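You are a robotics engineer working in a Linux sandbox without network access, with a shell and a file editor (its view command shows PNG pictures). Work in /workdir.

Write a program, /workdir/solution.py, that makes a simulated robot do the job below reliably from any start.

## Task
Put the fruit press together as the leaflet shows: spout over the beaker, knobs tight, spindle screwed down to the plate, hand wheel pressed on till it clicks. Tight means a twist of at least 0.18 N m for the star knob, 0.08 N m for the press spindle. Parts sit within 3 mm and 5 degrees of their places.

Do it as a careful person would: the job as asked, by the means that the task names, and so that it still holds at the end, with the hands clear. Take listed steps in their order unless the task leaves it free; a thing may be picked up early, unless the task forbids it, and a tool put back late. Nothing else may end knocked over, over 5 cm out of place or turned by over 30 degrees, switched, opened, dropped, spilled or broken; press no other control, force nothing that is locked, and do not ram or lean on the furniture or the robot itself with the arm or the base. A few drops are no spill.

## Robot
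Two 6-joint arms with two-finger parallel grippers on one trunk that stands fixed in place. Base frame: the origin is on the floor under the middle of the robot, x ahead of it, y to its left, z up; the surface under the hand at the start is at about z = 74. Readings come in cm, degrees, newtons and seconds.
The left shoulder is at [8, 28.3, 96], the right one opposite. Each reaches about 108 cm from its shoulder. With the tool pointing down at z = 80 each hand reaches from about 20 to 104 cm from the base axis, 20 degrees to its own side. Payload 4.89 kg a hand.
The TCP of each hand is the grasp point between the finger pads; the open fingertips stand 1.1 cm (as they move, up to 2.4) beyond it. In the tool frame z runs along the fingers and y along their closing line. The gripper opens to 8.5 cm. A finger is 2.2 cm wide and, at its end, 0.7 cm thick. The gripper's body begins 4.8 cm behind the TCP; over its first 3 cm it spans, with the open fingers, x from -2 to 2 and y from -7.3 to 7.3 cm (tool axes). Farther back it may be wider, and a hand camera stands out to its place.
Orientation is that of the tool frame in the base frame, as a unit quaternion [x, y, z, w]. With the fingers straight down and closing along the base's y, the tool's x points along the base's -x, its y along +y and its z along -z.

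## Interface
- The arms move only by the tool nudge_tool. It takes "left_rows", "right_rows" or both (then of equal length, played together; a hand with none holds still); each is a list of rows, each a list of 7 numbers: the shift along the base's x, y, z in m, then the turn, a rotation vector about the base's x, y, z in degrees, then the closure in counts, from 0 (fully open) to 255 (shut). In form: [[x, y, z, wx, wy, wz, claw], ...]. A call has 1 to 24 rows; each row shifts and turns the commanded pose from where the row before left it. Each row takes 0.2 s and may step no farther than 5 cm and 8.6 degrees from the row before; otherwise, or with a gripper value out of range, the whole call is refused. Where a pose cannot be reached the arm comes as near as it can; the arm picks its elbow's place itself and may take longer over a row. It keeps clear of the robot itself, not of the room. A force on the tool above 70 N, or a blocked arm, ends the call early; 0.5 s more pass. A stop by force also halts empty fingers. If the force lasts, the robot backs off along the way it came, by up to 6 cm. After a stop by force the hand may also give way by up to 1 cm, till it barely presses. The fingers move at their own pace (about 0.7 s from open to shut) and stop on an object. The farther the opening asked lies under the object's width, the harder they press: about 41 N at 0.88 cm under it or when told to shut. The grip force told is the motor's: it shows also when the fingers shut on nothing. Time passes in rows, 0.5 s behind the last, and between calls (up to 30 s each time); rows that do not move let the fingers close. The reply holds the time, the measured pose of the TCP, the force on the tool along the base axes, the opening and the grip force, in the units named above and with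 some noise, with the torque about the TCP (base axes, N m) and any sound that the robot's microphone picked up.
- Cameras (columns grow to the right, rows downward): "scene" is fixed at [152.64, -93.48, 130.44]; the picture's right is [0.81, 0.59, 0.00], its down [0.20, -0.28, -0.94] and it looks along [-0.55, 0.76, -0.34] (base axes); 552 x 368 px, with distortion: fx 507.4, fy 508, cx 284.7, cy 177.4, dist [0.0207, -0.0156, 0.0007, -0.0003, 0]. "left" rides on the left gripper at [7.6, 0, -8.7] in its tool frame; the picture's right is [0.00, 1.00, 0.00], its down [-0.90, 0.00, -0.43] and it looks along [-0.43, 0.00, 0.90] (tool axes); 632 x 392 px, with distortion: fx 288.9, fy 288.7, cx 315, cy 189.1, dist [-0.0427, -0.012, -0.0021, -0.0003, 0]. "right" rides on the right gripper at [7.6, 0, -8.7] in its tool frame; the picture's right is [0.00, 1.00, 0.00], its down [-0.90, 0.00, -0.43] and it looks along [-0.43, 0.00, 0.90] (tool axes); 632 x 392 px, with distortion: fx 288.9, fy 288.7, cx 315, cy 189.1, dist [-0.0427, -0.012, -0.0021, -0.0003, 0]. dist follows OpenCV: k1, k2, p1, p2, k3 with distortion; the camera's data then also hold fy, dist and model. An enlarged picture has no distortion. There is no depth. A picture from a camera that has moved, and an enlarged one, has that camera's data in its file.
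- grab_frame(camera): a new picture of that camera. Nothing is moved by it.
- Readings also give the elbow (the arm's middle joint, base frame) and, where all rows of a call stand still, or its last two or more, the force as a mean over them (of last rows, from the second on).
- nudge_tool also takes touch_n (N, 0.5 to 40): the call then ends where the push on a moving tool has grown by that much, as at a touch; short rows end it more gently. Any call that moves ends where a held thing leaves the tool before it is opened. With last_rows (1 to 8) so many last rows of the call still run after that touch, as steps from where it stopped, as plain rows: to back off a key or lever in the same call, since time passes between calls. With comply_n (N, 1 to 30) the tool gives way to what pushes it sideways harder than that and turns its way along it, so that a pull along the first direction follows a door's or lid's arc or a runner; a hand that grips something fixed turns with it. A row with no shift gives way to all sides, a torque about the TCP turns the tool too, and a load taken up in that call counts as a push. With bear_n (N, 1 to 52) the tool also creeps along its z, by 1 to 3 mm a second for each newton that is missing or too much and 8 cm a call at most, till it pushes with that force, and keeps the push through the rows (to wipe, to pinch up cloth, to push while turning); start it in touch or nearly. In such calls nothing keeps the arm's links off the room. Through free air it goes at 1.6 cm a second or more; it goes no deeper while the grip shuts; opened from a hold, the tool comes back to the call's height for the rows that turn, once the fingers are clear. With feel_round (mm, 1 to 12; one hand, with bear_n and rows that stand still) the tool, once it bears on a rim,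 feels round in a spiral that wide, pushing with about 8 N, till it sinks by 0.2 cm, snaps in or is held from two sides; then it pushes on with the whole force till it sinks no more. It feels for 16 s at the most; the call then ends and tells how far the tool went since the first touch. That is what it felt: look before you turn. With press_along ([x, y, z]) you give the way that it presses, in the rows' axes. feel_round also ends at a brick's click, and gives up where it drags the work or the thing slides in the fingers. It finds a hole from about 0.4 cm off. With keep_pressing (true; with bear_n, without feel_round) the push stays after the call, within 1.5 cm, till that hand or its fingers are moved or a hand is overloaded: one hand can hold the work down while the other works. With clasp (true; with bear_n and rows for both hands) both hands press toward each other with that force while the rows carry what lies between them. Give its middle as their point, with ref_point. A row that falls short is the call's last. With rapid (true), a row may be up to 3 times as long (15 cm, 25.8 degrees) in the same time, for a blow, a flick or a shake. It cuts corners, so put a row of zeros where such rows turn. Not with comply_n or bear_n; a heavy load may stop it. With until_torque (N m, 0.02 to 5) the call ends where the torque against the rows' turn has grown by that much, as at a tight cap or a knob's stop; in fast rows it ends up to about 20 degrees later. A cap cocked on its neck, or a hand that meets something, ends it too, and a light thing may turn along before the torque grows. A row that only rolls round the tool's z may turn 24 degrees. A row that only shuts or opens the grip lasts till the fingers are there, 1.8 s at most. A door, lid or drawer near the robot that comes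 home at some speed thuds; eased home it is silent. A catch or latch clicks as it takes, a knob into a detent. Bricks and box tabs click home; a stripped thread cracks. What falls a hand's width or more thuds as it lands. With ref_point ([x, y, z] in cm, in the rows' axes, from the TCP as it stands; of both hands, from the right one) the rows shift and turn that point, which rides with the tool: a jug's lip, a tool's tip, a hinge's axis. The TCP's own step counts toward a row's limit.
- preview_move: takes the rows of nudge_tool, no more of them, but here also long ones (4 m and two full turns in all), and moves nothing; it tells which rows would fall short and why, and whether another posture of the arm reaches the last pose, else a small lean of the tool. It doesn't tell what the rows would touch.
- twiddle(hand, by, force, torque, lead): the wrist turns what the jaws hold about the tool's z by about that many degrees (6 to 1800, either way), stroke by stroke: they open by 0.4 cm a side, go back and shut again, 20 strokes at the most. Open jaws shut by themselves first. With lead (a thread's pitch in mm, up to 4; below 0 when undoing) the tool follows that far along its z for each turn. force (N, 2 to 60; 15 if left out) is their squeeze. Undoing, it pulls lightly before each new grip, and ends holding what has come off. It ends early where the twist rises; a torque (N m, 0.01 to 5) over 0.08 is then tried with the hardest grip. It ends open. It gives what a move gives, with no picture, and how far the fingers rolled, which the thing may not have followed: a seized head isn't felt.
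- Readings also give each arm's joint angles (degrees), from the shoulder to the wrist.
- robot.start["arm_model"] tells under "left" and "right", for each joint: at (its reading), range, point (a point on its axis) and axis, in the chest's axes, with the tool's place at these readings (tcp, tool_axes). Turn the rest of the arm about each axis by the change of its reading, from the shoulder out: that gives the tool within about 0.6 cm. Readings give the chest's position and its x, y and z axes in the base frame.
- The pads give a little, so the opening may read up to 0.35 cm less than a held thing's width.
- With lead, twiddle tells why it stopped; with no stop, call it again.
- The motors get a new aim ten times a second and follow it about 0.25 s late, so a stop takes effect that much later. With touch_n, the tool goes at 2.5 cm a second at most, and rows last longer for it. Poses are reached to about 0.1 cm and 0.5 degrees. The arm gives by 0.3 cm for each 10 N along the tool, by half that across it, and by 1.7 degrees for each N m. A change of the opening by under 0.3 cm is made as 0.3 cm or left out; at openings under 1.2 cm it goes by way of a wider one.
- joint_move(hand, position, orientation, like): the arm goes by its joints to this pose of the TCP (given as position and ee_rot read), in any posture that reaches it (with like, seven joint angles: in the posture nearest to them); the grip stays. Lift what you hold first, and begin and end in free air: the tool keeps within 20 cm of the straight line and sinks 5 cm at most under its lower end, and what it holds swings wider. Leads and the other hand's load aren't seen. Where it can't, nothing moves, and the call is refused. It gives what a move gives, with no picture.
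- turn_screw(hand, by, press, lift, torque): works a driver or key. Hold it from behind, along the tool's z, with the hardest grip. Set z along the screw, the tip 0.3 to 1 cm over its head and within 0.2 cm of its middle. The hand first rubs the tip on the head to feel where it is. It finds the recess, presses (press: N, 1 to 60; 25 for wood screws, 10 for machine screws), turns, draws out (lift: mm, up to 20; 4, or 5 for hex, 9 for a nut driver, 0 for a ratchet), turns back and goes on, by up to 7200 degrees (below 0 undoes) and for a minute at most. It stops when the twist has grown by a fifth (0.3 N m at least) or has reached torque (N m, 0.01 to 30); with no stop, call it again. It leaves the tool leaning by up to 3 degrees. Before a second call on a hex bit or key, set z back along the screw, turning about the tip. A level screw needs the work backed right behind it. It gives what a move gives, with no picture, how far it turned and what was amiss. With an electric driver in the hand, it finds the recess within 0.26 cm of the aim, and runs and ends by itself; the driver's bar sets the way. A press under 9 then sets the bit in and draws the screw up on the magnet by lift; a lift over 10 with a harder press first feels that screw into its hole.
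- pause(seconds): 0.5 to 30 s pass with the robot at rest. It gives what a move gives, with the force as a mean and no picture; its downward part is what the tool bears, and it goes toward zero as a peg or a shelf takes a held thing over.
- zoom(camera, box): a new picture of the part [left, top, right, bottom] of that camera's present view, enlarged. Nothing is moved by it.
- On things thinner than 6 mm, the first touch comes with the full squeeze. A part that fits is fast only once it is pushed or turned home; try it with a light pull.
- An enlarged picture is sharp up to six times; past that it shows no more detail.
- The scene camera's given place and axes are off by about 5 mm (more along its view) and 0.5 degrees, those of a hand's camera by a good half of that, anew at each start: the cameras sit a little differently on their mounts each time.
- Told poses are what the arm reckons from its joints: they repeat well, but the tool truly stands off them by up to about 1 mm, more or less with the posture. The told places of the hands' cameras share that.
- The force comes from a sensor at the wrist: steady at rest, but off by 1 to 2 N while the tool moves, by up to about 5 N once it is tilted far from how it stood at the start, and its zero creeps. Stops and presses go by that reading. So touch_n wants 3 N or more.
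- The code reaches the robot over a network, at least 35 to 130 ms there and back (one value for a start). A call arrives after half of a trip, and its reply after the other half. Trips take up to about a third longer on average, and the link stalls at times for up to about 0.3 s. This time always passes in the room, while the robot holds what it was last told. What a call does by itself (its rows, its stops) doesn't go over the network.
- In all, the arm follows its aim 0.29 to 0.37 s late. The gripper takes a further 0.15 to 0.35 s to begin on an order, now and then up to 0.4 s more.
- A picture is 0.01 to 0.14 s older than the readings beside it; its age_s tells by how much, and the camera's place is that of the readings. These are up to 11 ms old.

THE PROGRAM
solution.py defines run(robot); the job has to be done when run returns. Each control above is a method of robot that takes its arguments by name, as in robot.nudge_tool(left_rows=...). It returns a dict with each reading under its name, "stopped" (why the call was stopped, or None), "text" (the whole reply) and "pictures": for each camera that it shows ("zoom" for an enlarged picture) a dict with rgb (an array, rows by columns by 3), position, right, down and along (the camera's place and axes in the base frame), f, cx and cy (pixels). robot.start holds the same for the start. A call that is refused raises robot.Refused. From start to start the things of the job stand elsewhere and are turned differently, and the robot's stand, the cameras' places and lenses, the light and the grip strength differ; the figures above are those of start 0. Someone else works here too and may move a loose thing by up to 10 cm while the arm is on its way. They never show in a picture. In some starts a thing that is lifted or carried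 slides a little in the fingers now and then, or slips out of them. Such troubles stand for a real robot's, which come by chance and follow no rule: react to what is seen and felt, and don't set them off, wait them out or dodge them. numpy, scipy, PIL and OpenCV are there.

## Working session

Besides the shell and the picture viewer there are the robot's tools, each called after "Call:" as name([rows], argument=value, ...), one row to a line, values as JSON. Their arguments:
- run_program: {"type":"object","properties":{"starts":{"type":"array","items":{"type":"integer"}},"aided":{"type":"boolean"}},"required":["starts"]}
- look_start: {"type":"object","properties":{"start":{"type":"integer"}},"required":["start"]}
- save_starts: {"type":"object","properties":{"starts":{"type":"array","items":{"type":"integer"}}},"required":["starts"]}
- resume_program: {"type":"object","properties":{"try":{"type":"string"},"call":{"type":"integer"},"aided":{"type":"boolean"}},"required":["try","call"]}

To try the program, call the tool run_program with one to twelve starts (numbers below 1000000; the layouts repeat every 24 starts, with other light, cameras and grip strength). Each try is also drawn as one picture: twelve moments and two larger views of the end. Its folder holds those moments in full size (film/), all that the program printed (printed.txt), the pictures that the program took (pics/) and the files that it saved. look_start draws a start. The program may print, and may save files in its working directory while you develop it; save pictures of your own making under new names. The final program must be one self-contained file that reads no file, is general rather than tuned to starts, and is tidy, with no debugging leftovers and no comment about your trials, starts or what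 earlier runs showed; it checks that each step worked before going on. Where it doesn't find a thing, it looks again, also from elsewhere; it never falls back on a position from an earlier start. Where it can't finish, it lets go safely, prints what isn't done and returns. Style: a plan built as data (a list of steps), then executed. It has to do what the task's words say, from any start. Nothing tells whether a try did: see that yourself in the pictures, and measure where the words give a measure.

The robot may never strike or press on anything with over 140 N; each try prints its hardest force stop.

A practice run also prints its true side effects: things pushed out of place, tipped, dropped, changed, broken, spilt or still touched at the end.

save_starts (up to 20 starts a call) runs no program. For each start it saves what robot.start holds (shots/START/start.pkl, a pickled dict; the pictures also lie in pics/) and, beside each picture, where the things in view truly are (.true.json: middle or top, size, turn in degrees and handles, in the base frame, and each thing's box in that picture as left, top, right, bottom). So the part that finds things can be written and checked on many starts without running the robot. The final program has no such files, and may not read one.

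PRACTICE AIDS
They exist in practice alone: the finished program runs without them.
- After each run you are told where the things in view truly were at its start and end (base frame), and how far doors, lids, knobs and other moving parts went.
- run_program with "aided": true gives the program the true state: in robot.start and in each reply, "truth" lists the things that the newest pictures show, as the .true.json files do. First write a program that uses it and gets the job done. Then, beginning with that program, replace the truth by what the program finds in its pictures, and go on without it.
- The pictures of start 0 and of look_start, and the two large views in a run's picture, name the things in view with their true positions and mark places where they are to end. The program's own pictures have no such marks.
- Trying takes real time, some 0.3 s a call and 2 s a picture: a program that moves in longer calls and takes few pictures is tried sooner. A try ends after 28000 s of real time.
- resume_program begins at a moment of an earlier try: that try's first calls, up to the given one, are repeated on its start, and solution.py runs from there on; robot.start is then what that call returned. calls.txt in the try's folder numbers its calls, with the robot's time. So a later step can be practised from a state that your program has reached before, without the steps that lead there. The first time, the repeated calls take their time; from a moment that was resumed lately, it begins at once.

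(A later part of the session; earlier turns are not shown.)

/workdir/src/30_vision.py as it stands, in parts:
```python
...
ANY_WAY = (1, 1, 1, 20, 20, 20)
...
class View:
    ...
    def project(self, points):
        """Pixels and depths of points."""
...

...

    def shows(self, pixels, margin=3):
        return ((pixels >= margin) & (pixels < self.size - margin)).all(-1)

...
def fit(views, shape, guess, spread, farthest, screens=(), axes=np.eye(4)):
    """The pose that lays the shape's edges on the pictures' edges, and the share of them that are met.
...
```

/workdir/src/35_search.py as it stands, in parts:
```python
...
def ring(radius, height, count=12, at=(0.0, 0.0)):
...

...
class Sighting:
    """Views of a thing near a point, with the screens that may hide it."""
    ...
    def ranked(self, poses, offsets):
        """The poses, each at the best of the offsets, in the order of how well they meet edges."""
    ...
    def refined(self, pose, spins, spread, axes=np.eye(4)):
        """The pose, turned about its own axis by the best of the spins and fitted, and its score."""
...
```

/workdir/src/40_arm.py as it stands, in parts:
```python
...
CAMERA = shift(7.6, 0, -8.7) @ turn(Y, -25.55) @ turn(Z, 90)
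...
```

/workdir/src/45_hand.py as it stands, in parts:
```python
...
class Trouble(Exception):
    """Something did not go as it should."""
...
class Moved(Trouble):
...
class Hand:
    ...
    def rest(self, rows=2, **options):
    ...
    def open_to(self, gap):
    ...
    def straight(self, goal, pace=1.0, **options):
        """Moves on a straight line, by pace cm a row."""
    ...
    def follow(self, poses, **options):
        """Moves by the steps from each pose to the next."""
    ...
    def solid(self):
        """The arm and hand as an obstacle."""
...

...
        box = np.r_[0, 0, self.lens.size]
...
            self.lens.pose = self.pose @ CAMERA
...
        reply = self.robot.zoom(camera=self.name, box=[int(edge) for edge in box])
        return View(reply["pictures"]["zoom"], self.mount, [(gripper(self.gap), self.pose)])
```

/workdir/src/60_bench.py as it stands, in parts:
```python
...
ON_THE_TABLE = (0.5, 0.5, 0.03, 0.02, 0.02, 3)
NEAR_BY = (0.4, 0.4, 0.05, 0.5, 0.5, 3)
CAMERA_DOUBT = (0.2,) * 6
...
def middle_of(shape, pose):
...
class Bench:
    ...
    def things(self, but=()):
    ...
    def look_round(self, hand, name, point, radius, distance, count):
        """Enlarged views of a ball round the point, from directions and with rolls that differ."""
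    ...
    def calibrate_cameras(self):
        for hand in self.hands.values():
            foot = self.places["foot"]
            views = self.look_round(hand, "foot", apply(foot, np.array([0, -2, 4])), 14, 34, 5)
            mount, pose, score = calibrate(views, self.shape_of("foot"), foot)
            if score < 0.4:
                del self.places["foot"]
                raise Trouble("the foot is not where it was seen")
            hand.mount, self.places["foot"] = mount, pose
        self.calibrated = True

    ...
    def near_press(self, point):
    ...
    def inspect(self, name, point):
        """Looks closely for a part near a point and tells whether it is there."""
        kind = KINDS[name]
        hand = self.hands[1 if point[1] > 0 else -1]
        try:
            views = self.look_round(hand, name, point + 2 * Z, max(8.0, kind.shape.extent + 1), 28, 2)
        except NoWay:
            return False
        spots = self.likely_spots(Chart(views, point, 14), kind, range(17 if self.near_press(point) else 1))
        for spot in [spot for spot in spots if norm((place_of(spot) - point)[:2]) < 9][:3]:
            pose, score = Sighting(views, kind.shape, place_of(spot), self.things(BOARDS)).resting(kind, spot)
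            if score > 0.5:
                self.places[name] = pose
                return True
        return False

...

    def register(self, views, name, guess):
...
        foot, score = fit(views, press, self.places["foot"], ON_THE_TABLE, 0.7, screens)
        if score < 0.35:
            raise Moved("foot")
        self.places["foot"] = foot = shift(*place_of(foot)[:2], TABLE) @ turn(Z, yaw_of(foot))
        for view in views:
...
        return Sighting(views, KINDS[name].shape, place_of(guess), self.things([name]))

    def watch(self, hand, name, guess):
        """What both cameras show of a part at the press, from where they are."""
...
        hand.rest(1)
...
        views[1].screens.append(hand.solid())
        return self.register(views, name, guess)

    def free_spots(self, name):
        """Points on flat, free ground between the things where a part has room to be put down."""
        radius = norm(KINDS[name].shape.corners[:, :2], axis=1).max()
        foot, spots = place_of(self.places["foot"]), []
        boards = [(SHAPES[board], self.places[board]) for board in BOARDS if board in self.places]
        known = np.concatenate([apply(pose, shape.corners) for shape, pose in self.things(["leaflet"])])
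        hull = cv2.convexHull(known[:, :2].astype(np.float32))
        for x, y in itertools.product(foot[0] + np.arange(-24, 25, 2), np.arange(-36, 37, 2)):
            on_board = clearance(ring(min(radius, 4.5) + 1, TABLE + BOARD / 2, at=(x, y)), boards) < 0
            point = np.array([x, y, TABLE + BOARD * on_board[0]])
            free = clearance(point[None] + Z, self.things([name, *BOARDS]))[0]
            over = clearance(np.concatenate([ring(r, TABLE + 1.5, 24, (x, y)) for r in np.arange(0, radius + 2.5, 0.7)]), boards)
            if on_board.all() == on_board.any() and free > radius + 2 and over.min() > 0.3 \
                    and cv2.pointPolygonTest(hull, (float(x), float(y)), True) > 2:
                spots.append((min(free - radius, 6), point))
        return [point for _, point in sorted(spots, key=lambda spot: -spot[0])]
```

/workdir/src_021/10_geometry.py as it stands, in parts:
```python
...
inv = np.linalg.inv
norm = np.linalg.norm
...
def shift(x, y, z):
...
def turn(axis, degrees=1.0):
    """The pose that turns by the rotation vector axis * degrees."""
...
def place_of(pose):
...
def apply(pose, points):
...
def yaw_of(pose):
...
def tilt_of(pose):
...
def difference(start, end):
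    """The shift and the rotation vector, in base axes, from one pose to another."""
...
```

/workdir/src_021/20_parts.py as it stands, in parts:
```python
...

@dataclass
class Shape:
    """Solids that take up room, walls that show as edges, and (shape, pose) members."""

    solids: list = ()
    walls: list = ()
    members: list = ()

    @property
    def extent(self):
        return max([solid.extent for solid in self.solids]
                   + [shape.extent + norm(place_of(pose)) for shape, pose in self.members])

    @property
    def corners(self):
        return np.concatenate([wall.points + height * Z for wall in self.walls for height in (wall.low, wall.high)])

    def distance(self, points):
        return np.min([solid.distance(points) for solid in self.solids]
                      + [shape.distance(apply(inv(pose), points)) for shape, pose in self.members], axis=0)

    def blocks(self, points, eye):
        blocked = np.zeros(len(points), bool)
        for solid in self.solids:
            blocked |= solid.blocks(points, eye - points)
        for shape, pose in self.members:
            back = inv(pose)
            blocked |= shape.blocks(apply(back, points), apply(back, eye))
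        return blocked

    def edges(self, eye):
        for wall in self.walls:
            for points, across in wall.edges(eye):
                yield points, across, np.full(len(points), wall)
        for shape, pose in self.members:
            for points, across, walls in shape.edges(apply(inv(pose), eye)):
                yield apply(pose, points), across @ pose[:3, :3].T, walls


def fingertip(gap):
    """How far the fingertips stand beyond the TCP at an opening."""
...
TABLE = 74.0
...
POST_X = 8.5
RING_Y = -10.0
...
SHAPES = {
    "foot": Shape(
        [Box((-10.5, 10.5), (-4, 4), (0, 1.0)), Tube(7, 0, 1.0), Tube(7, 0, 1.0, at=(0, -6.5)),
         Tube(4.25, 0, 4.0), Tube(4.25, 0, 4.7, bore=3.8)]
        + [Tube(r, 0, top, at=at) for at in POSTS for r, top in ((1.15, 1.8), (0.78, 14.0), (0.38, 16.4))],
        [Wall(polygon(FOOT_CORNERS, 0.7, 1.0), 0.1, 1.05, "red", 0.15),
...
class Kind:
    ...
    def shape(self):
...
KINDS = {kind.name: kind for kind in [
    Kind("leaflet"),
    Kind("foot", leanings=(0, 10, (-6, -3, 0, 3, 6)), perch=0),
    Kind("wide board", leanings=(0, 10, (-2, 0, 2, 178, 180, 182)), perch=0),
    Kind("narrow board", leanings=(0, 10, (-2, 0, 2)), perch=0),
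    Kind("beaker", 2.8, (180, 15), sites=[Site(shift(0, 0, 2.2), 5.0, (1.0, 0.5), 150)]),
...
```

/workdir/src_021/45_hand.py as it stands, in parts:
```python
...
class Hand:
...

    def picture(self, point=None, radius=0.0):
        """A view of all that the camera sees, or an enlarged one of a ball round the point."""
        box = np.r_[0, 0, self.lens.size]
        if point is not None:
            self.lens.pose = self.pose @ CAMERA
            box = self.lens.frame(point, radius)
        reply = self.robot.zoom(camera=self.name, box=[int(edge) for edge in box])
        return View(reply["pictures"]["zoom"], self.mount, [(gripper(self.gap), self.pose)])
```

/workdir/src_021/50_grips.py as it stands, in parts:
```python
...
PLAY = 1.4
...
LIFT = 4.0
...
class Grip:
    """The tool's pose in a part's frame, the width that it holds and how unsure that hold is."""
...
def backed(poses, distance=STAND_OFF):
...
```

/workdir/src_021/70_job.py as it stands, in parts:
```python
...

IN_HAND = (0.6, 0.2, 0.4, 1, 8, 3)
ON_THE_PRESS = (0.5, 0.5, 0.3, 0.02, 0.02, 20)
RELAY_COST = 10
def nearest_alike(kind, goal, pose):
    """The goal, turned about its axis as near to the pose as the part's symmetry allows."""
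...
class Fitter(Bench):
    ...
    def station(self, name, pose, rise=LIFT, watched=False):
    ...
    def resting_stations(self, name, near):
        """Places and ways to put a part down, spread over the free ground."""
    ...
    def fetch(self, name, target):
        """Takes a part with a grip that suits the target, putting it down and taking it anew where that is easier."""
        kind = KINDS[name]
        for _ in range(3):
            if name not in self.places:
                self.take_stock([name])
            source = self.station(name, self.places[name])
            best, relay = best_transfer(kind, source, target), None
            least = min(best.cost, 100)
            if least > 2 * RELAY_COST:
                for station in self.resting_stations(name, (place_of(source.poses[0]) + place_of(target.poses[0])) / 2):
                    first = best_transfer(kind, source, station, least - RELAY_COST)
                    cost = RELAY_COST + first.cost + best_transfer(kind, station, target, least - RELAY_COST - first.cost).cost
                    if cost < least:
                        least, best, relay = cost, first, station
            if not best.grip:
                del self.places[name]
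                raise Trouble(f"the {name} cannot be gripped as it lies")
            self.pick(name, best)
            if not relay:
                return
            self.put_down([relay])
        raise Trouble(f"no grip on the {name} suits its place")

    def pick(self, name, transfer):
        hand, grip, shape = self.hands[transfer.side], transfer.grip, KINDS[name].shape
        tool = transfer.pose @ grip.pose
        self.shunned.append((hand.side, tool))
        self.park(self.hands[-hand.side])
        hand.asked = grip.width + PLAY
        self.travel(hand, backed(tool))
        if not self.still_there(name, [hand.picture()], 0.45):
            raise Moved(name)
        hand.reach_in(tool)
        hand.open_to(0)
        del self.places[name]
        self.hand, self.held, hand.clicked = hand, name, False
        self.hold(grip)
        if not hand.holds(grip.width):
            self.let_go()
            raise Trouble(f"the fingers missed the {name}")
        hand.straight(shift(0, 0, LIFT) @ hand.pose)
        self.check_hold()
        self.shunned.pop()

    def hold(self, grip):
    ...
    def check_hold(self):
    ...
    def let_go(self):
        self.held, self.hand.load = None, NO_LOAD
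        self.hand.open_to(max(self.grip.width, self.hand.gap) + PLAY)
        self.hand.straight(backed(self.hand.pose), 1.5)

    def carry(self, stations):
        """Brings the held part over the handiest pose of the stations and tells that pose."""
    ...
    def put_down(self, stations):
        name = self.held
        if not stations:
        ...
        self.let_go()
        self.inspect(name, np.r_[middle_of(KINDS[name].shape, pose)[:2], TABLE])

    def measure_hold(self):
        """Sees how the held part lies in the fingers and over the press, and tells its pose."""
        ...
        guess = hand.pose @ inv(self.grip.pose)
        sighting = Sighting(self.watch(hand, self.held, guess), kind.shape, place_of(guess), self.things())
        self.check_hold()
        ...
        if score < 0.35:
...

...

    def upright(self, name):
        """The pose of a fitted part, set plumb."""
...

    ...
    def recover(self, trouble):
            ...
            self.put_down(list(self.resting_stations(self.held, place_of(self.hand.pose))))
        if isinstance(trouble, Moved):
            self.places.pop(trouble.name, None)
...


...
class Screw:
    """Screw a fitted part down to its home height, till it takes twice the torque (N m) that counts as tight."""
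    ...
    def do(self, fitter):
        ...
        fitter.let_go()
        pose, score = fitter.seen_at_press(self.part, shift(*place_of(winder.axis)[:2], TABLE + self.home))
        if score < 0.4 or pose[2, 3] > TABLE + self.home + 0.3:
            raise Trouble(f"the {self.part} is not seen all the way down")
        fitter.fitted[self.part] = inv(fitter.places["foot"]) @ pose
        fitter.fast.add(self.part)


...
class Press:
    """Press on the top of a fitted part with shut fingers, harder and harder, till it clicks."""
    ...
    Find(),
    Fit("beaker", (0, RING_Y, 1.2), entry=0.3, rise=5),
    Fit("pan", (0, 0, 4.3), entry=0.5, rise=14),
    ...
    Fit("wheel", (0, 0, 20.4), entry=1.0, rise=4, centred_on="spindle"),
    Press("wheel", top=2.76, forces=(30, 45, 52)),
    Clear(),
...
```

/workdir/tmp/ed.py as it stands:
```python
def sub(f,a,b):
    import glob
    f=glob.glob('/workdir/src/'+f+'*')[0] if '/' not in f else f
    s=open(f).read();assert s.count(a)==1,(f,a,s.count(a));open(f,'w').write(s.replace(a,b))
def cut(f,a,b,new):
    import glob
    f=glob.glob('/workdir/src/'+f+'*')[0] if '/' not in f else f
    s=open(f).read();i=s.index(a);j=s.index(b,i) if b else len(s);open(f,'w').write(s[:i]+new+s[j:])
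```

```bash
cd /workdir/tmp; python - <<'E'
from ed import *
cut('60','    def register(','    def free_spots','''    def register(self, views, name, guess):
        """Sees anew where the foot stands, and sets each view of a part at the press right by the foot and the beam."""
        parts = [(SHAPES[part] if part == "beam" else Shape(KINDS[part].shape.solids), pose)
                 for part, pose in self.fitted.items() if part != name]
        press = Shape(SHAPES["foot"].solids, SHAPES["foot"].walls, parts)
        screens = [(KINDS[name].shape, guess), *self.things(["foot", name])]
        foot, score = fit(views, press, self.places["foot"], ON_THE_TABLE, 0.7, screens)
        if score < 0.35:
            raise Moved("foot")
        self.places["foot"] = foot = shift(*place_of(foot)[:2], TABLE) @ turn(Z, yaw_of(foot))
        for view in views:
            view.pose = foot @ inv(fit([view], press, foot, CAMERA_DOUBT, 0.5, screens)[0]) @ view.pose
        return Sighting(views, KINDS[name].shape, place_of(guess), self.things([name]))

    def watch(self, hand, name, guess):
        """What both cameras show of a part at the press, from where they are."""
        points = np.r_[apply(guess, KINDS[name].shape.corners), apply(self.places["foot"], SHAPES["foot"].corners)]
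        hand.rest(1)
        views = [hand.picture(points, 1.5), self.hands[-hand.side].picture(points, 1.5)]
        views[1].screens.append(hand.solid())
        return self.register(views, name, guess)

''')
cut('30','    def frame(','    def shows','''    def frame(self, points, radius):
        """The box in the picture that holds balls round the points."""
        pixels, depths = self.project(np.atleast_2d(points))
        half = self.f * radius / depths[:, None]
        pixels = np.clip(pixels, 20, self.size - 20)
        return np.r_[np.maximum((pixels - half).min(0), 0), np.minimum((pixels + half).max(0), self.size)]

''')
sub('45','''    def picture(self, point=None, radius=0.0):
        """A view of all that the camera sees, or an enlarged one of a ball round the point."""
        box = np.r_[0, 0, self.lens.size]
        if point is not None:
            self.lens.pose = self.pose @ CAMERA
            box = self.lens.frame(point, radius)''','''    def picture(self, points=None, radius=0.0):
        """A view of all that the camera sees, or an enlarged one of balls round the points."""
        box = np.r_[0, 0, self.lens.size]
        if points is not None:
            self.lens.pose = self.pose @ CAMERA
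            box = self.lens.frame(points, radius)''')
E
python lg.py 021_start22 288 312; python lg.py 021_start22 655 691
```

```text
288 ===== fit the first knob real 875 cpu 130
288 fetch first knob
288 pick first knob cost 1.4 side 1 pitch 0 w 3.5 gc 0.0
290 . l 16 [90.74 16.43 82.63] g 4.88 0 F [0. 0.4 0.5] M [-0.03 -0.02 0.04] q 33.7 1.0
291 fit knob 1 sc 0.91 moved [0.01 -0.09 -0.] [0.01 0. -0.08] ERR [-0.05 0.05 0.04] tt 0
292 . l 5 {'touch_n': 4} [90.76 16.43 77.72] g 4.88 0 F [-0.3 0.7 0.2] M [-0.09 -0.03 0.02] q 35.6 0.9
293 . l 1 [90.76 16.43 77.73] g 3.36 41 F [-0.3 0.6 0.3] M [-0.08 -0.04 0.03] q 35.6 0.9
294 . l 4 [90.73 16.4 81.69] g 3.36 40 F [-0.4 0.4 -0.6] M [-0.03 -0.08 -0.01] q 33.7 0.9
294 carry
296 . l 9 [79.26 9.13 95.97] g 3.36 40 F [-0.1 0.8 -0.4] M [-0.08 -0.03 0.01] q 52.3 20.4
297 . l 1 [79.27 9.14 95.96] g 3.36 41 F [0.1 0.8 -0.1] M [-0.08 0. 0.01] q 52.3 20.4
299 fit foot 2 sc 0.65 moved [-0.02 -0.02 0.01] [0. -0. 0.16] ERR [-0.09 0.01 0.01] tt 0 dyaw 0.3
299 fit knob 2 sc 0.89 moved [-0.06 -0.01 -0.05] [-0.02 1.15 -1.86] ERR [-0.08 0.02 -0.] tt 1
300 . l 1 [79.14 9.12 96.01] g 3.36 40 F [-0.6 0. 0.] M [0. -0.09 0.01] q 54.8 20.5
301 . l 2 {'touch_n': 6} [79.21 9.16 94.05] g 3.36 40 F [-0.3 0.5 0.2] M [-0.06 -0.04 0.01] q 55.8 20.5
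301 lower
302 . l 1 [79.21 9.17 94.05] g 3.36 41 F [-0.4 0.6 0.4] M [-0.07 -0.05 0.02] q 55.8 20.5
304 fit foot 2 sc 0.65 moved [0.02 0. 0.02] [0. -0. -0.02] ERR [-0.07 0.01 0.02] tt 0 dyaw 0.3
304 fit knob 2 sc 0.88 moved [0.04 0.01 0.01] [0.08 -0.07 -0.64] ERR [-0.06 0.05 -0.] tt 1
305 . l 1 {'touch_n': 6} [79.23 9.05 94.1] g 3.36 41 F [-0.1 0.7 -0.3] M [-0.1 -0.01 0.] q 55.6 20.5
306 . l 8 {'touch_n': 4} [79.17 9.16 93.06] g 3.36 41 F [-0.1 0.2 0.5] M [0. -0.03 0.05] q 57.4 20.4 stopped in row 8 (left hand): TOUCH
306 let_go
307 . l 1 [79.17 9.16 93.06] g 4.88 0 F [-0.4 0.3 -0.3] M [-0.05 -0.05 0.02] q 57.4 20.4
308 . l 4 [79.06 9.14 98.05] g 4.88 0 F [-0.4 0.4 -0.1] M [-0.07 -0.08 -0.02] q 52.7 20.5
308 check
309 . l 1 [79.06 9.11 98.04] g 4.88 0 F [-0.3 0.8 -0.3] M [-0.11 -0.06 -0.01] q 52.7 20.5
311 fit foot 2 sc 0.66 moved [-0.05 0.03 -0.] [0. -0. 0.23] ERR [-0.13 0.05 -0.] tt 0 dyaw 0.5
311 fit knob 2 sc 0.82 moved [-0.04 0.01 0.02] [-1.92 -0.18 -0.59] ERR [-0.13 0.05 -0.03] tt 0
312 ===== screw the first knob tight real 937 cpu 135
312 come_at first knob
655 ===== fit the wheel real 2060 cpu 163
655 fetch wheel
655 pick wheel cost 1.1 side 1 pitch 15 w 2.56 gc 0.0
657 . l 16 [78.18 37.83 83.39] g 3.92 0 F [-0.5 1.2 0.7] M [-0.16 -0.1 0.04] q 81.0 81.5
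658 fit wheel 1 sc 0.84 moved [0.04 -0.06 -0.01] [-0.17 -0.02 0.2] ERR [-0.06 0. 0.03] tt 15
659 . l 6 {'touch_n': 4} [78.16 37.83 78.38] g 3.92 0 F [-0.6 0.4 0.2] M [-0.03 -0.09 0.04] q 82.6 82.0
660 . l 1 [78.16 37.83 78.39] g 2.56 41 F [-0.4 0.5 0.9] M [-0.06 -0.05 0.04] q 82.6 82.0
661 . l 4 [78.18 37.85 82.33] g 2.56 42 F [-0.5 0.7 -0.6] M [-0.08 -0.1 0.] q 81.3 82.0
661 carry
663 . l 19 [79.51 0.44 102.05] g 2.56 41 F [-0.5 -0.3 -0.8] M [0.03 -0.06 0.09] q 54.2 9.6
664 . l 1 [79.51 0.44 102.04] g 2.56 41 F [-0.6 -0.3 -0.9] M [0.03 -0.08 0.09] q 54.2 9.6
666 fit foot 2 sc 0.64 moved [-0.01 -0.04 0.01] [0. -0. -0.18] ERR [-0.08 0.09 0.01] tt 0 dyaw -0.3
666 fit wheel 2 sc 0.70 moved [0.02 -0.04 -0.] [-0.28 -0.55 0.02] ERR [-0.1 0.13 0.02] tt 13
667 . l 4 [80.11 0.3 102.07] g 2.56 41 F [-0.5 0.5 -0.4] M [-0.07 -0.08 0.02] q 30.0 9.2
668 . l 3 {'touch_n': 6} [80.05 0.34 99.92] g 2.56 41 F [-0.8 0.1 0.4] M [-0.03 -0.11 0.04] q 34.6 9.3
668 lower
669 . l 1 [80.04 0.33 99.92] g 2.56 40 F [-0.6 -0.1 0.3] M [0. -0.09 0.03] q 34.6 9.3
671 fit foot 2 sc 0.63 moved [0.01 0.01 0.01] [0. -0. -0.12] ERR [-0.07 0.1 0.01] tt 0 dyaw -0.4
671 fit wheel 2 sc 0.73 moved [0.01 -0. 0.02] [0.15 -0.05 0.02] ERR [-0.04 0.13 -0.03] tt 1
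672 . l 1 {'touch_n': 6} [80.02 0.28 99.85] g 2.56 41 F [-0.5 0.7 -0.1] M [-0.1 -0.08 0.03] q 33.4 9.3
673 . l 12 {'touch_n': 4} [80. 0.28 98.08] g 2.56 40 F [0.5 0.3 1.3] M [-0.04 -0.03 0.03] q 37.0 9.2 stopped in row 12 (left hand): TOUCH
673 let_go
674 . l 1 [80. 0.28 98.08] g 3.92 0 F [-0.4 0.2 0.1] M [-0.03 -0.09 0.04] q 37.0 9.3
675 . l 4 [79.83 0.33 103.07] g 3.92 0 F [-0.4 0.4 0.3] M [-0.08 -0.07 0.01] q 28.9 9.3
675 check
676 . l 1 [79.84 0.33 103.06] g 3.92 0 F [-0.3 0.4 0.1] M [-0.07 -0.05 0.02] q 28.8 9.3
678 fit foot 2 sc 0.63 moved [-0.02 0.02 0.] [0. 0. 0.05] ERR [-0.09 0.12 0.] tt 0 dyaw -0.3
678 fit wheel 2 sc 0.75 moved [-0.03 -0.01 0.01] [-0.1 -0.04 0.12] ERR [-0.08 0.1 0.01] tt 0
679 ===== press the wheel on till it clicks real 2114 cpu 168
679 come_at wheel
681 . l 3 [79.89 0.32 104.64] g 4.44 0 F [-0.5 0.3 0.4] M [-0.03 -0.08 -0.01] q 17.9 -5.6
682 fit wheel 1 sc 0.88 moved [-0.02 -0.01 0.04] [0. -0. 0.5] ERR [-0.1 0.08 0.05] tt 0
683 . l 1 [79.89 0.31 104.62] g 0.0 29 F [-0.3 0.3 0.4] M [-0.04 -0.04 -0.01] q 17.9 -5.5
684 . l 4 {'touch_n': 6} [79.89 0.31 100.64] g 0.0 29 F [-0.2 0.7 0.7] M [-0.07 -0.07 0.04] q 28.6 -5.5
685 . l 11 {'touch_n': 4} [79.92 0.27 99.67] g 0.0 29 F [0.3 0.6 1.5] M [-0.08 0.02 0.03] q 30.3 -5.5 stopped in row 8 (left hand): TOUCH
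686 . l 12 {'bear_n': 30, 'press_along': [0, 0, -1]} [79.9 0.21 99.61] g 0.0 31 F [-0.4 0.9 30.2] M [0. 0.09 0.03] q 31.8 -5.5
687 . l 12 {'bear_n': 45, 'press_along': [0, 0, -1]} [79.91 0.26 99.51] g 0.0 31 F [-0.7 1.2 45.9] M [0.11 0.28 0.03] q 32.0 -5.5 heard: snap
688 . l 6 [79.86 0.26 102.07] g 0.0 29 F [-0.2 0.9 -0.1] M [-0.12 -0.05 0.01] q 22.5 -5.8
689 ===== take the hands clear real 2150 cpu 169
691 . l 16 [77.4 34.03 114.05] g 8.52 0 F [0.2 0.3 -1.2] M [-0.12 -0.05 0.17] q 66.6 -137.1
691 PRINT The fruit press is put together.
691 END real 2154 cpu 169
```

```bash
cd /workdir/tmp; python - <<'E'
from ed import *
sub('70','''IN_HAND = (0.6, 0.2, 0.4, 1, 8, 3)
''','''AS_GRIPPED = (0.6, 0.3, 0.4, 0.3, 0.5, 1)
SLIPPED = (0.6, 0.3, 0.4, 3, 8, 3)
''')
sub('70','''            source = self.station(name, self.places[name])
''','''            pose = self.places[name]
            source = self.station(name, pose, max(LIFT, target.rise * self.near_press(place_of(pose))))
''')
sub('70','self.pick(name, best)','self.pick(name, best, source.rise)')
sub('70','def pick(self, name, transfer):','def pick(self, name, transfer, rise):')
sub('70','''        hand.straight(shift(0, 0, LIFT) @ hand.pose)
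        self.check_hold()''','''        hand.way_out = shift(0, 0, rise) @ hand.pose
        hand.straight(hand.way_out)
        self.check_hold()''')
sub('70','''        self.hand.straight(backed(self.hand.pose), 1.5)
''','''        self.hand.straight(backed(self.hand.pose), 1.5)
        self.hand.way_out = None
''')
sub('70','''        self.check_hold()
        return poses[index]''','''        self.hand.way_out = self.hand.pose
        self.check_hold()
        return poses[index]''')
cut('70','        sighting = Sighting(self.watch(hand, self.held','    def upright','''        sighting = self.watch(hand, self.held, guess)
        self.check_hold()
        pads = hand.pose @ shift(0, 0, 1.5)
        pivoted = [pads @ turn(Y, angle) @ inv(pads) @ guess for angle in range(-24, 25, 4)]
        slid = np.array([x * hand.pose[:3, 0] + z * hand.pose[:3, 2] for x, z in itertools.product(np.arange(-1.2, 1.3, 0.2), repeat=2)])
        found = [sighting.refined(guess, kind.near_spins, AS_GRIPPED, hand.pose)]
        found += [sighting.refined(pose, kind.near_spins, SLIPPED, hand.pose) for pose in (guess, *sighting.ranked(pivoted, slid)[:3])]
        pose, score = max(found, key=lambda pair: pair[1] + 0.05 * (pair is found[0]))
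        if score < 0.35:
            raise Trouble(f"the {self.held} is not seen in the fingers as it should lie")
        self.hold(Grip(inv(pose) @ hand.pose, self.grip.width))
        return pose

    def seen_at_press(self, name, guess):
        """Yields the pose of a part that was let go at the press, as seen from where the hands are and then from near by."""
        for closely in False, True:
            if closely:
                sighting = self.register(self.look_round(self.hand, name, place_of(guess) + 2 * Z, 14, 30, 2), name, guess)
            else:
                sighting = self.watch(self.hand, name, guess)
            pose, score = max([sighting.refined(guess, KINDS[name].near_spins, spread) for spread in (NEAR_BY, ANY_WAY)], key=likeliness)
            if score > 0.4:
                yield pose

''')
sub('20','''    @property
    def turns(self):''','''    @property
    def near_spins(self):
        return [spin for spin in self.spins if abs(spin) <= 12 or self.period < 360]

    @property
    def turns(self):''')
cut('70','        for hand in self.hands.values():\n            if hand.way_out','        if isinstance(trouble, Moved)','''        for hand in self.hands.values():
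            if hand.way_out is not None:
                if not self.held:
                    hand.open_to(hand.gap + PLAY * (hand.asked < hand.gap - 0.1))
                hand.straight(hand.way_out, touch_n=10)
        if self.held:
            self.put_down(list(self.resting_stations(self.held, place_of(self.hand.pose))))
''')
cut('70','@dataclass\nclass Fit:','@dataclass\nclass Screw','''@dataclass
class Fit:
    """Set a part at its place on the foot. Counted from there, it comes from rise, may catch at entry and is in under sure."""

    part: str
    at: tuple
    rise: float
    entry: float
    sure: float = 0.0
    centred_on: str = None

    def __str__(self):
        return f"fit the {self.part}"

    def done(self, fitter):
        return self.part in fitter.fitted

    def seat(self, fitter, like=np.eye(4)):
        aside = place_of(fitter.fitted[self.centred_on]) * [1, 1, 0] if self.centred_on else 0 * Z
        return nearest_alike(KINDS[self.part], fitter.places["foot"] @ shift(*(self.at + aside)), like)

    def do(self, fitter):
        fitter.fetch(self.part, fitter.station(self.part, self.seat(fitter), self.rise, watched=True))
        fitter.carry([fitter.station(self.part, self.seat(fitter), self.rise, watched=True)])
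        self.line_up(fitter)
        if not any(self.lower(fitter) for _ in range(3)):
            raise Trouble(f"the {self.part} does not go in")
        pose = fitter.hand.pose @ inv(fitter.grip.pose)
        fitter.let_go()
        self.check(fitter, self.seat(fitter, pose))

    def line_up(self, fitter, within=0.0):
        """Brings the part, as it is seen, just over its seat, unless it is within so much of that. Tells whether it was."""
        pose = fitter.measure_hold()
        hand, seat = fitter.hand, self.seat(fitter, pose)
        way = place_of(pose) - place_of(seat)
        if norm(way[:2]) + tilt_of(pose) / 20 < within:
            return True
        if way[2] > self.entry + 2:
            hand.straight(shift(0, 0, way[2]) @ seat @ fitter.grip.pose)
        hand.straight(shift(0, 0, self.entry + 1) @ seat @ fitter.grip.pose, touch_n=6)
        return False

    def dab(self, fitter, home):
        """Lowers the tool plumb toward a pose till the part touches, and tells how far over that it stays."""
        hand = fitter.hand
        way = [shift(0, 0, height) @ home for height in np.arange(self.entry + 1, -0.7, -0.2)]
        hand.follow([hand.pose, shift(0, 0, way[0][2, 3] - hand.pose[2, 3]) @ hand.pose, *way[:3]])
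        hand.follow([hand.pose, *way[3:]], touch_n=4)
        fitter.check_hold()
        return hand.pose[2, 3] - home[2, 3]

    def lower(self, fitter):
        """Lowers the part into its seat, feeling for it if it catches, and tells whether it is in."""
        any(self.line_up(fitter, within=0.25) for _ in range(3))
        hand, heights = fitter.hand, []
        home = self.seat(fitter, hand.pose @ inv(fitter.grip.pose)) @ fitter.grip.pose
        if self.entry < SHALLOW:
            for aside in DABS if self.sure else [0.4 * X, *DABS]:
                heights.append(self.dab(fitter, shift(*aside) @ home))
                if heights[-1] < max(heights) - 0.18 or self.sure and heights[-1] < self.sure:
                    return True
        else:
            if self.dab(fitter, home) > self.sure:
                hand.rest(2, bear_n=8, feel_round=4, press_along=[0, 0, -1])
                fitter.check_hold()
            if hand.pose[2, 3] < home[2, 3] + self.sure:
                return True
        hand.straight(shift(0, 0, home[2, 3] + self.entry + 1 - hand.pose[2, 3]) @ hand.pose)
        return False

    def check(self, fitter, guess):
        fitter.places[self.part] = guess
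        for pose in fitter.seen_at_press(self.part, guess):
            way, rotation = difference(self.seat(fitter, pose), pose)
            if norm(way[:2]) < 0.27 and abs(way[2]) < 0.4 and norm(rotation) < 4:
                fitter.fitted[self.part] = inv(fitter.places["foot"]) @ (self.seat(fitter, pose) if self.part == "beam" else pose)
                break
        del fitter.places[self.part]
        if not self.done(fitter):
            fitter.inspect(self.part, place_of(guess))
            raise Trouble(f"the {self.part} is not seen to sit right")


''')
sub('70','''@dataclass
class Find:''','''SHALLOW = 0.6
DABS = [0 * X, *ring(0.16, 0, 6), *ring(0.32, 0, 12)]


@dataclass
class Find:''')
sub('70','''        pose, score = fitter.seen_at_press(self.part, shift(*place_of(winder.axis)[:2], TABLE + self.home))
        if score < 0.4 or pose[2, 3] > TABLE + self.home + 0.3:
            raise Trouble(f"the {self.part} is not seen all the way down")
        fitter.fitted[self.part] = inv(fitter.places["foot"]) @ pose
        fitter.fast.add(self.part)
''','''        for pose in fitter.seen_at_press(self.part, shift(*place_of(winder.axis)[:2], TABLE + self.home)):
            if pose[2, 3] < TABLE + self.home + 0.3:
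                fitter.fitted[self.part] = inv(fitter.places["foot"]) @ pose
                fitter.fast.add(self.part)
                return
        raise Trouble(f"the {self.part} is not seen all the way down")
''')
cut('70','    Fit("beaker"','    Press("wheel"','''    Fit("beaker", (0, RING_Y, 1.2), rise=5, entry=0.3, sure=0.45),
    Fit("pan", (0, 0, 4.3), rise=14, entry=0.5, sure=0.22),
    Fit("basket", (0, 0, 5.4), rise=13, entry=1.6, sure=0.5),
    Fit("plate", (0, 0, 10.0), rise=8, entry=2.4, sure=0.6, centred_on="basket"),
    Fit("beam", (0, 0, 14.0), rise=6, entry=2.4, sure=0.6),
    Fit("first knob", (POST_X, 0, 16.1), rise=3, entry=0.3),
    Screw("first knob", pitch=0.125, home=15.35, tight=0.18),
    Fit("second knob", (-POST_X, 0, 16.1), rise=3, entry=0.3),
    Screw("second knob", pitch=0.125, home=15.35, tight=0.18),
    Fit("spindle", (0, 0, 14.4), rise=4, entry=1.0, sure=0.5),
    Screw("spindle", pitch=0.15, home=13.25, tight=0.08),
    Fit("wheel", (0, 0, 20.4), rise=4, entry=1.0, sure=0.45),
''')
sub('70','self.inspect(name, np.r_[middle_of(KINDS[name].shape, pose)[:2], TABLE])','self.inspect(name, middle_of(KINDS[name].shape, pose))')
sub('60','''            views = self.look_round(hand, name, point + 2 * Z, max(8.0, kind.shape.extent + 1), 28, 2)''','''            views = self.look_round(hand, name, np.r_[point[:2], max(point[2] - 4, TABLE + 2)], max(8.0, kind.shape.extent + 1), 28, 2)''')
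E
time python mh.py
```

```text
now
  beaker   12 nan 0 lat 0.09/0.17 z 0.07/0.13 mz 0.02 tilt 0.59/1.87 yaw 0.00/0.00
  pan      14 nan 0 lat 0.81/3.04 z 0.08/0.22 mz -0.06 tilt 0.67/2.03 yaw 12.73/47.57
  basket   9 nan 0 lat 0.07/0.12 z 0.03/0.06 mz -0.02 tilt 0.44/0.84 yaw 0.00/0.00
  plate    9 nan 0 lat 0.09/0.14 z 0.04/0.07 mz -0.01 tilt 0.89/1.62 yaw 0.00/0.00
  beam     9 nan 0 lat 0.11/0.21 z 0.04/0.09 mz 0.01 tilt 1.87/4.94 yaw 0.30/0.68
  knob     26 nan 0 lat 0.09/0.16 z 0.23/0.86 mz -0.03 tilt 1.46/3.88 yaw 0.00/0.00
  spindle  4 nan 0 lat 0.07/0.11 z 0.10/0.14 mz 0.06 tilt 0.62/1.09 yaw 0.00/0.00
  wheel    1 nan 0 lat 0.08/0.08 z 0.00/0.00 mz -0.00 tilt 0.24/0.34 yaw 0.00/0.00
real	2m7.625s
user	3m56.780s
sys	0m1.742s
```

```bash
cd /workdir/tmp; time python mh.py pan beam knob
```

```text
015_start0 pan [155, 160] [-0.1  -0.03 -0.05 -0.8   1.09] [-0.04 -0.03 -0.08 -0.89  0.97]
015_start13 pan [157, 162] [-0.    0.06  0.01 -0.94 -0.02] [ 0.01  0.02 -0.07 -0.54 -0.39]
015_start13 beam [232, 237] [ 0.02  0.07  0.   -0.83 -0.  ] [-0.05 -0.    0.   -0.78  0.1 ]
015_start13 first knob [256, 261] [-0.03  0.03  0.12  2.43  0.  ] [-0.02  0.06  0.08 -2.15  0.  ]
015_start13 second knob [280] [-0.16  0.01 -0.03  1.47  0.  ]
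015_start13 second knob [306] [-0.11  0.12  0.14 -0.66  0.  ]
015_start13 second knob [329] [-0.05  0.07  0.11 -0.57  0.  ]
015_start13 second knob [352] [-0.06  0.12  0.13  0.24  0.  ]
015_start13 second knob [375] [-0.06  0.11  0.11  0.18  0.  ]
015_start23 pan [156, 161] [-0.01 -0.02  0.05 -0.23  0.68] [ 0.07  0.02  0.01 -0.1   0.22]
015_start23 beam [231, 236] [ 0.16 -0.   -0.09 -0.07  0.19] [ 0.21  0.01 -0.09  0.36 -0.22]
015_start23 first knob [255] [ 0.    0.05  0.1  -0.77  0.  ]
015_start23 first knob [278, 283] [0.02 0.01 0.16 0.16 0.  ] [0.08 0.04 0.1  1.17 0.  ]
015_start23 second knob [303, 308] [ 0.02 -0.01  0.08  1.89  0.  ] [-0.03 -0.01  0.   -0.57  0.  ]
015_start9 pan [159, 164] [ 0.02  0.03  0.05 -0.09  0.18] [ 0.05  0.04 -0.02 -0.49  0.87]
015_start9 beam [233, 238] [-0.05  0.07 -0.03  0.05 -0.24] [-0.08  0.08 -0.01  0.06  0.24]
015_start9 first knob [257] [-0.04  0.02  0.06 -0.06  0.  ]
015_start9 first knob [280, 285] [-0.05 -0.06  0.13 -0.36  0.  ] [-0.04 -0.01  0.04  0.77  0.  ]
015_start9 first knob [308, 313] [-0.03 -0.02  0.09  0.41  0.  ] [-0.11 -0.06  0.05  1.28  0.  ]
015_start9 second knob [332, 337] [-0.08  0.03  0.08  0.5   0.  ] [-0.09  0.07 -0.02  0.74  0.  ]
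015_start9 second knob [391, 396] [-0.1   0.13  0.09  2.39  0.  ] [-0.1   0.04  0.02 -0.78  0.  ]
021_start0 pan [157, 162] [-0.15 -0.01  0.03 -0.65 -0.65] [-0.03 -0.04  0.01  0.53  0.18]
021_start0 pan [223, 228] [-0.12  0.09 -0.07  0.2  -0.07] [-0.   -0.01 -0.08  0.78  0.53]
021_start0 beam [299, 304] [-0.06  0.08 -0.03 -0.68 -0.05] [ 0.02  0.08  0.03 -0.6  -0.68]
021_start0 first knob [324, 329] [-0.08  0.03  0.16  1.8   0.  ] [-0.02 -0.01  0.12  0.39  0.  ]
021_start14 pan [159, 164] [-0.03 -0.01 -0.03 -0.5   1.11] [-0.1  -0.02 -0.03 -0.82 -0.69]
021_start14 beam [233, 238] [ 0.03 -0.02  0.04  2.62 -0.48] [-0.03 -0.07  0.03  0.6   0.23]
021_start14 first knob [257, 262] [-0.02  0.    0.02  1.48  0.  ] [0.05 0.05 0.01 0.45 0.  ]
021_start14 second knob [407, 412] [-0.06 -0.02 -0.    1.42  0.  ] [-0.01  0.04 -0.06 -3.38  0.  ]
021_start17 pan [192, 197] [-0.04 -0.1   0.03 -0.29  0.3 ] [-0.05 -0.06 -0.02  0.23  1.13]
021_start17 pan [219, 224] [-1.99 -2.21 -0.03 -0.19 52.64] [-2.71 -1.38 -0.22  2.03 47.57]
021_start17 pan [268, 273] [-0.19 -0.01 -0.07 -0.36 -1.06] [-0.16  0.04 -0.02 -0.49 -1.14]
021_start17 beam [345, 350] [-0.05  0.04 -0.01  0.22 -0.16] [-0.06  0.05 -0.01  0.31  0.35]
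021_start17 first knob [370, 375] [-0.03 -0.01 -0.05 -0.35  0.  ] [ 0.01  0.02 -0.02 -0.39  0.  ]
021_start17 first knob [395, 400] [ 0.08 -0.01  0.01 -0.45  0.  ] [ 0.13 -0.03  0.05 -2.71  0.  ]
021_start17 first knob [452, 457] [-0.02 -0.02 -0.04  0.95  0.  ] [ 0.02 -0.02 -0.1   0.71  0.  ]
021_start17 first knob [508, 513] [-0.08  0.04 -0.67 -0.86  0.  ] [-0.16  0.03 -0.7   0.72  0.  ]
021_start17 first knob [606, 611] [-0.06  0.08 -0.73  0.44  0.  ] [-0.01  0.03 -0.86 -0.15  0.  ]
021_start2 pan [155, 160] [ 0.06 -0.04  0.05 -0.33 -0.15] [ 0.01 -0.01 -0.07  0.18  0.78]
021_start2 beam [230, 235] [-0.01 -0.1  -0.01 -4.65 -0.05] [-0.02 -0.15  0.05 -4.94 -0.11]
021_start2 first knob [255, 260] [ 0.1  -0.07 -0.01  3.88  0.  ] [ 0.07 -0.1  -0.08 -2.68  0.  ]
021_start2 second knob [352, 357] [ 0.01 -0.06  0.04  3.69  0.  ] [-0.   -0.04  0.02 -1.69  0.  ]
021_start20 pan [155, 160] [ 0.05 -0.03  0.05 -0.98  0.7 ] [ 0.06  0.02 -0.05  0.1   0.45]
021_start22 pan [157, 162] [ 0.05 -0.   -0.07 -0.5   0.49] [ 0.07 -0.01 -0.06 -0.32  0.77]
021_start22 beam [274, 279] [-0.05  0.02  0.02 -1.9  -0.27] [ 0.08  0.01  0.04 -1.91 -0.  ]
021_start22 first knob [298, 303] [ 0.02 -0.01  0.01  2.38  0.  ] [ 0.03 -0.02 -0.01  0.15  0.  ]
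021_start22 second knob [402, 407] [ 0.03 -0.03  0.02  2.02  0.  ] [-0.03  0.05 -0.01 -0.45  0.  ]
021_start4 pan [159, 164] [ 0.01  0.07  0.01 -0.97 -0.78] [ 0.02 -0.03 -0.09  0.43 -0.68]
021_start4 beam [234, 239] [ 0.04 -0.08  0.01  0.51 -0.16] [-0.05  0.03  0.02  0.19  0.1 ]
now
  pan      14 nan 0 lat 0.81/3.04 z 0.08/0.22 mz -0.06 tilt 0.67/2.03 yaw 12.73/47.57
  beam     9 nan 0 lat 0.11/0.21 z 0.04/0.09 mz 0.01 tilt 1.87/4.94 yaw 0.30/0.68
  knob     26 nan 0 lat 0.09/0.16 z 0.23/0.86 mz -0.03 tilt 1.46/3.88 yaw 0.00/0.00
real	1m17.910s
user	2m18.692s
sys	0m1.068s
```

```bash
cd /workdir/tmp; python lg.py 021_start17 360 525 n | cut -c1-200; python pv.py 021_start17:508,509,513,514
```

```text
360 ===== fit the first knob real 1193 cpu 166
360 fetch first knob
360 pick first knob cost 0.7 side 1 pitch 0 w 3.5 gc 0.0
363 fit knob 1 sc 0.86 ERR [0.1 0.05 0.04] tt 0
366 carry
371 fit knob 2 sc 0.73 ERR [-0.24 0.08 0.19] tt 1
373 lower
376 fit knob 2 sc 0.63 ERR [-0.29 0.03 0.18] tt 8
378 . l 9 {'touch_n': 4} [75.1 6.3 93.21] g 3.4 40 F [0.3 0.4 1.4] M [-0.02 0.09 0.] q 68.8 23.7 stopped in row 6 (left hand): TOUCH
379 . l 2 {'bear_n': 8, 'feel_round': 4, 'press_along': [0, 0, -1]} [74.91 6.01 92.92] g 3.4 41 F [-0.2 0.1 1.7] M [-0.02 0.08 0.02] q 68.5 24.0 the left tool went since the first touch: [-0.18, -0.3,
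379 let_go
381 check
384 fit knob 2 sc 0.47 ERR [-0.13 0.06 0.09] tt 0
384 PRINT fit the first knob: the first knob sits 0.34 cm and 3 degrees off its place
385 ===== fit the first knob real 1280 cpu 172
385 recover
385 fetch first knob
385 pick first knob cost 0.4 side 1 pitch 0 w 3.5 gc 0.0
388 fit knob 1 sc 0.43 ERR [0.01 0.1 0.09] tt 0
391 carry
396 fit knob 2 sc 0.67 ERR [-0.26 -0.01 0.33] tt 3
398 lower
401 fit knob 2 sc 0.68 ERR [-0.25 -0.06 0.34] tt 7
403 . l 9 {'touch_n': 4} [74.47 6.27 93.39] g 3.4 40 F [0.5 0.2 0.6] M [-0.03 0.08 0.] q 73.3 25.2 stopped in row 6 (left hand): TOUCH
404 . l 2 {'bear_n': 8, 'feel_round': 4, 'press_along': [0, 0, -1]} [74.37 5.93 93.22] g 3.4 41 F [2.4 -0.1 1.2] M [-0.03 0.21 0.] q 73.3 25.8 the left tool went since the first touch: [-0.13, -0.35, 
405 lower
408 fit knob 2 sc 0.70 ERR [-0.27 -0.07 0.23] tt 7
412 fit knob 2 sc 0.68 ERR [-0.26 -0.01 0.3] tt 6
414 . l 9 {'touch_n': 4} [74.34 6.2 93.38] g 3.4 41 F [0.4 0.6 1.6] M [-0.09 0.12 0.] q 73.8 25.7 stopped in row 6 (left hand): TOUCH
415 . l 2 {'bear_n': 8, 'feel_round': 4, 'press_along': [0, 0, -1]} [74.34 5.91 93.2] g 3.4 41 F [0.2 0.8 2.2] M [-0.03 0.22 0.01] q 72.3 25.9 the left tool went since the first touch: [0.01, -0.31, -
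416 lower
419 fit knob 2 sc 0.65 ERR [-0.22 -0.02 0.29] tt 7
423 fit knob 2 sc 0.73 ERR [-0.23 -0.03 0.17] tt 8
425 . l 9 {'touch_n': 4} [74.39 6.33 93.37] g 3.4 41 F [0.4 0.6 1.4] M [-0.06 0.09 0.] q 73.2 25.5 stopped in row 6 (left hand): TOUCH
426 . l 2 {'bear_n': 8, 'feel_round': 4, 'press_along': [0, 0, -1]} [74.32 5.9 93.22] g 3.4 41 F [1.5 1.3 1.1] M [-0.06 0.12 -0.01] q 72.3 26.1 the left tool went since the first touch: [-0.06, -0.42,
427 PRINT fit the first knob: the first knob does not go in
428 ===== fit the first knob real 1446 cpu 183
428 recover
429 put_down
429 carry
433 . l 17 {'touch_n': 4} [71.3 16.13 76.63] g 3.35 40 F [-0.4 -0.7 1.5] M [0.08 -0.01 0.] q 86.0 -112.4 stopped in row 17 (left hand): TOUCH
433 let_go
435 inspect first knob
441 settle knob sc 0.82 [71.09 15.46 73.93] y15.6 t0.0 ERR [0.19 -0.04 -0.02] tt 0
441 fetch first knob
441 pick first knob cost 2.0 side 1 pitch 0 w 3.5 gc 0.0
445 fit knob 1 sc 0.79 ERR [0.17 0.05 -0.03] tt 0
448 carry
453 fit knob 2 sc 0.64 ERR [0.25 0.09 -0.12] tt 0
455 lower
458 fit knob 2 sc 0.65 ERR [0.15 0.05 -0.21] tt 1
460 . l 8 {'touch_n': 4} [74.62 6.38 93.26] g 3.35 40 F [-0.3 -0.4 0.6] M [0.07 0. 0.01] q 64.2 24.0 stopped in row 8 (left hand): TOUCH
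460 let_go
462 check
465 fit knob 2 sc 0.21 ERR [5.55 -7.4 16.15] tt 180
465 PRINT fit the first knob: the first knob is not seen at its place
466 ===== fit the first knob real 1541 cpu 196
466 recover
466 fetch first knob
466 take_stock
490 fit wide board 8 sc 0.73 ERR [0.26 0.13 0.01] tt 0
490 fit narrow board 8 sc 0.65 ERR [-0.23 0.27 0.02] tt 0
490 fit wheel 8 sc 0.77 ERR [0.22 0.09 -0.07] tt 0
490 fit spindle 8 sc 0.46 ERR [-0.07 -0.22 0.02] tt 81
490 fit knob 8 sc 0.79 ERR [0.24 0.07 0.05] tt 0
490 inspect first knob
498 settle knob sc 0.79 [69.43 13.7 73.2] y5.7 t0.0 ERR [0.13 -0. -0.75] tt 180
498 pick first knob cost 8.6 side 1 pitch 15 w 3.5 gc 3.0
501 fit knob 1 sc 0.91 ERR [0.11 -0.04 -0.76] tt 180
504 carry
509 fit knob 2 sc 0.47 ERR [-0.25 0.09 -0.52] tt 179
511 lower
514 fit knob 2 sc 0.62 ERR [-0.15 0.06 -0.58] tt 175
516 . l 9 {'touch_n': 4} [74.27 6.39 93.] g 3.48 41 F [0.7 1.4 0.5] M [-0.17 0.1 -0.05] q 84.0 9.5 stopped in row 9 (left hand): TOUCH
516 let_go
518 check
521 fit knob 2 sc 0.26 ERR [-2.57 -18.42 15.23] tt 180
521 PRINT fit the first knob: the first knob is not seen at its place
522 ===== fit the first knob real 1651 cpu 206
522 recover
522 fetch first knob
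522 take_stock
```

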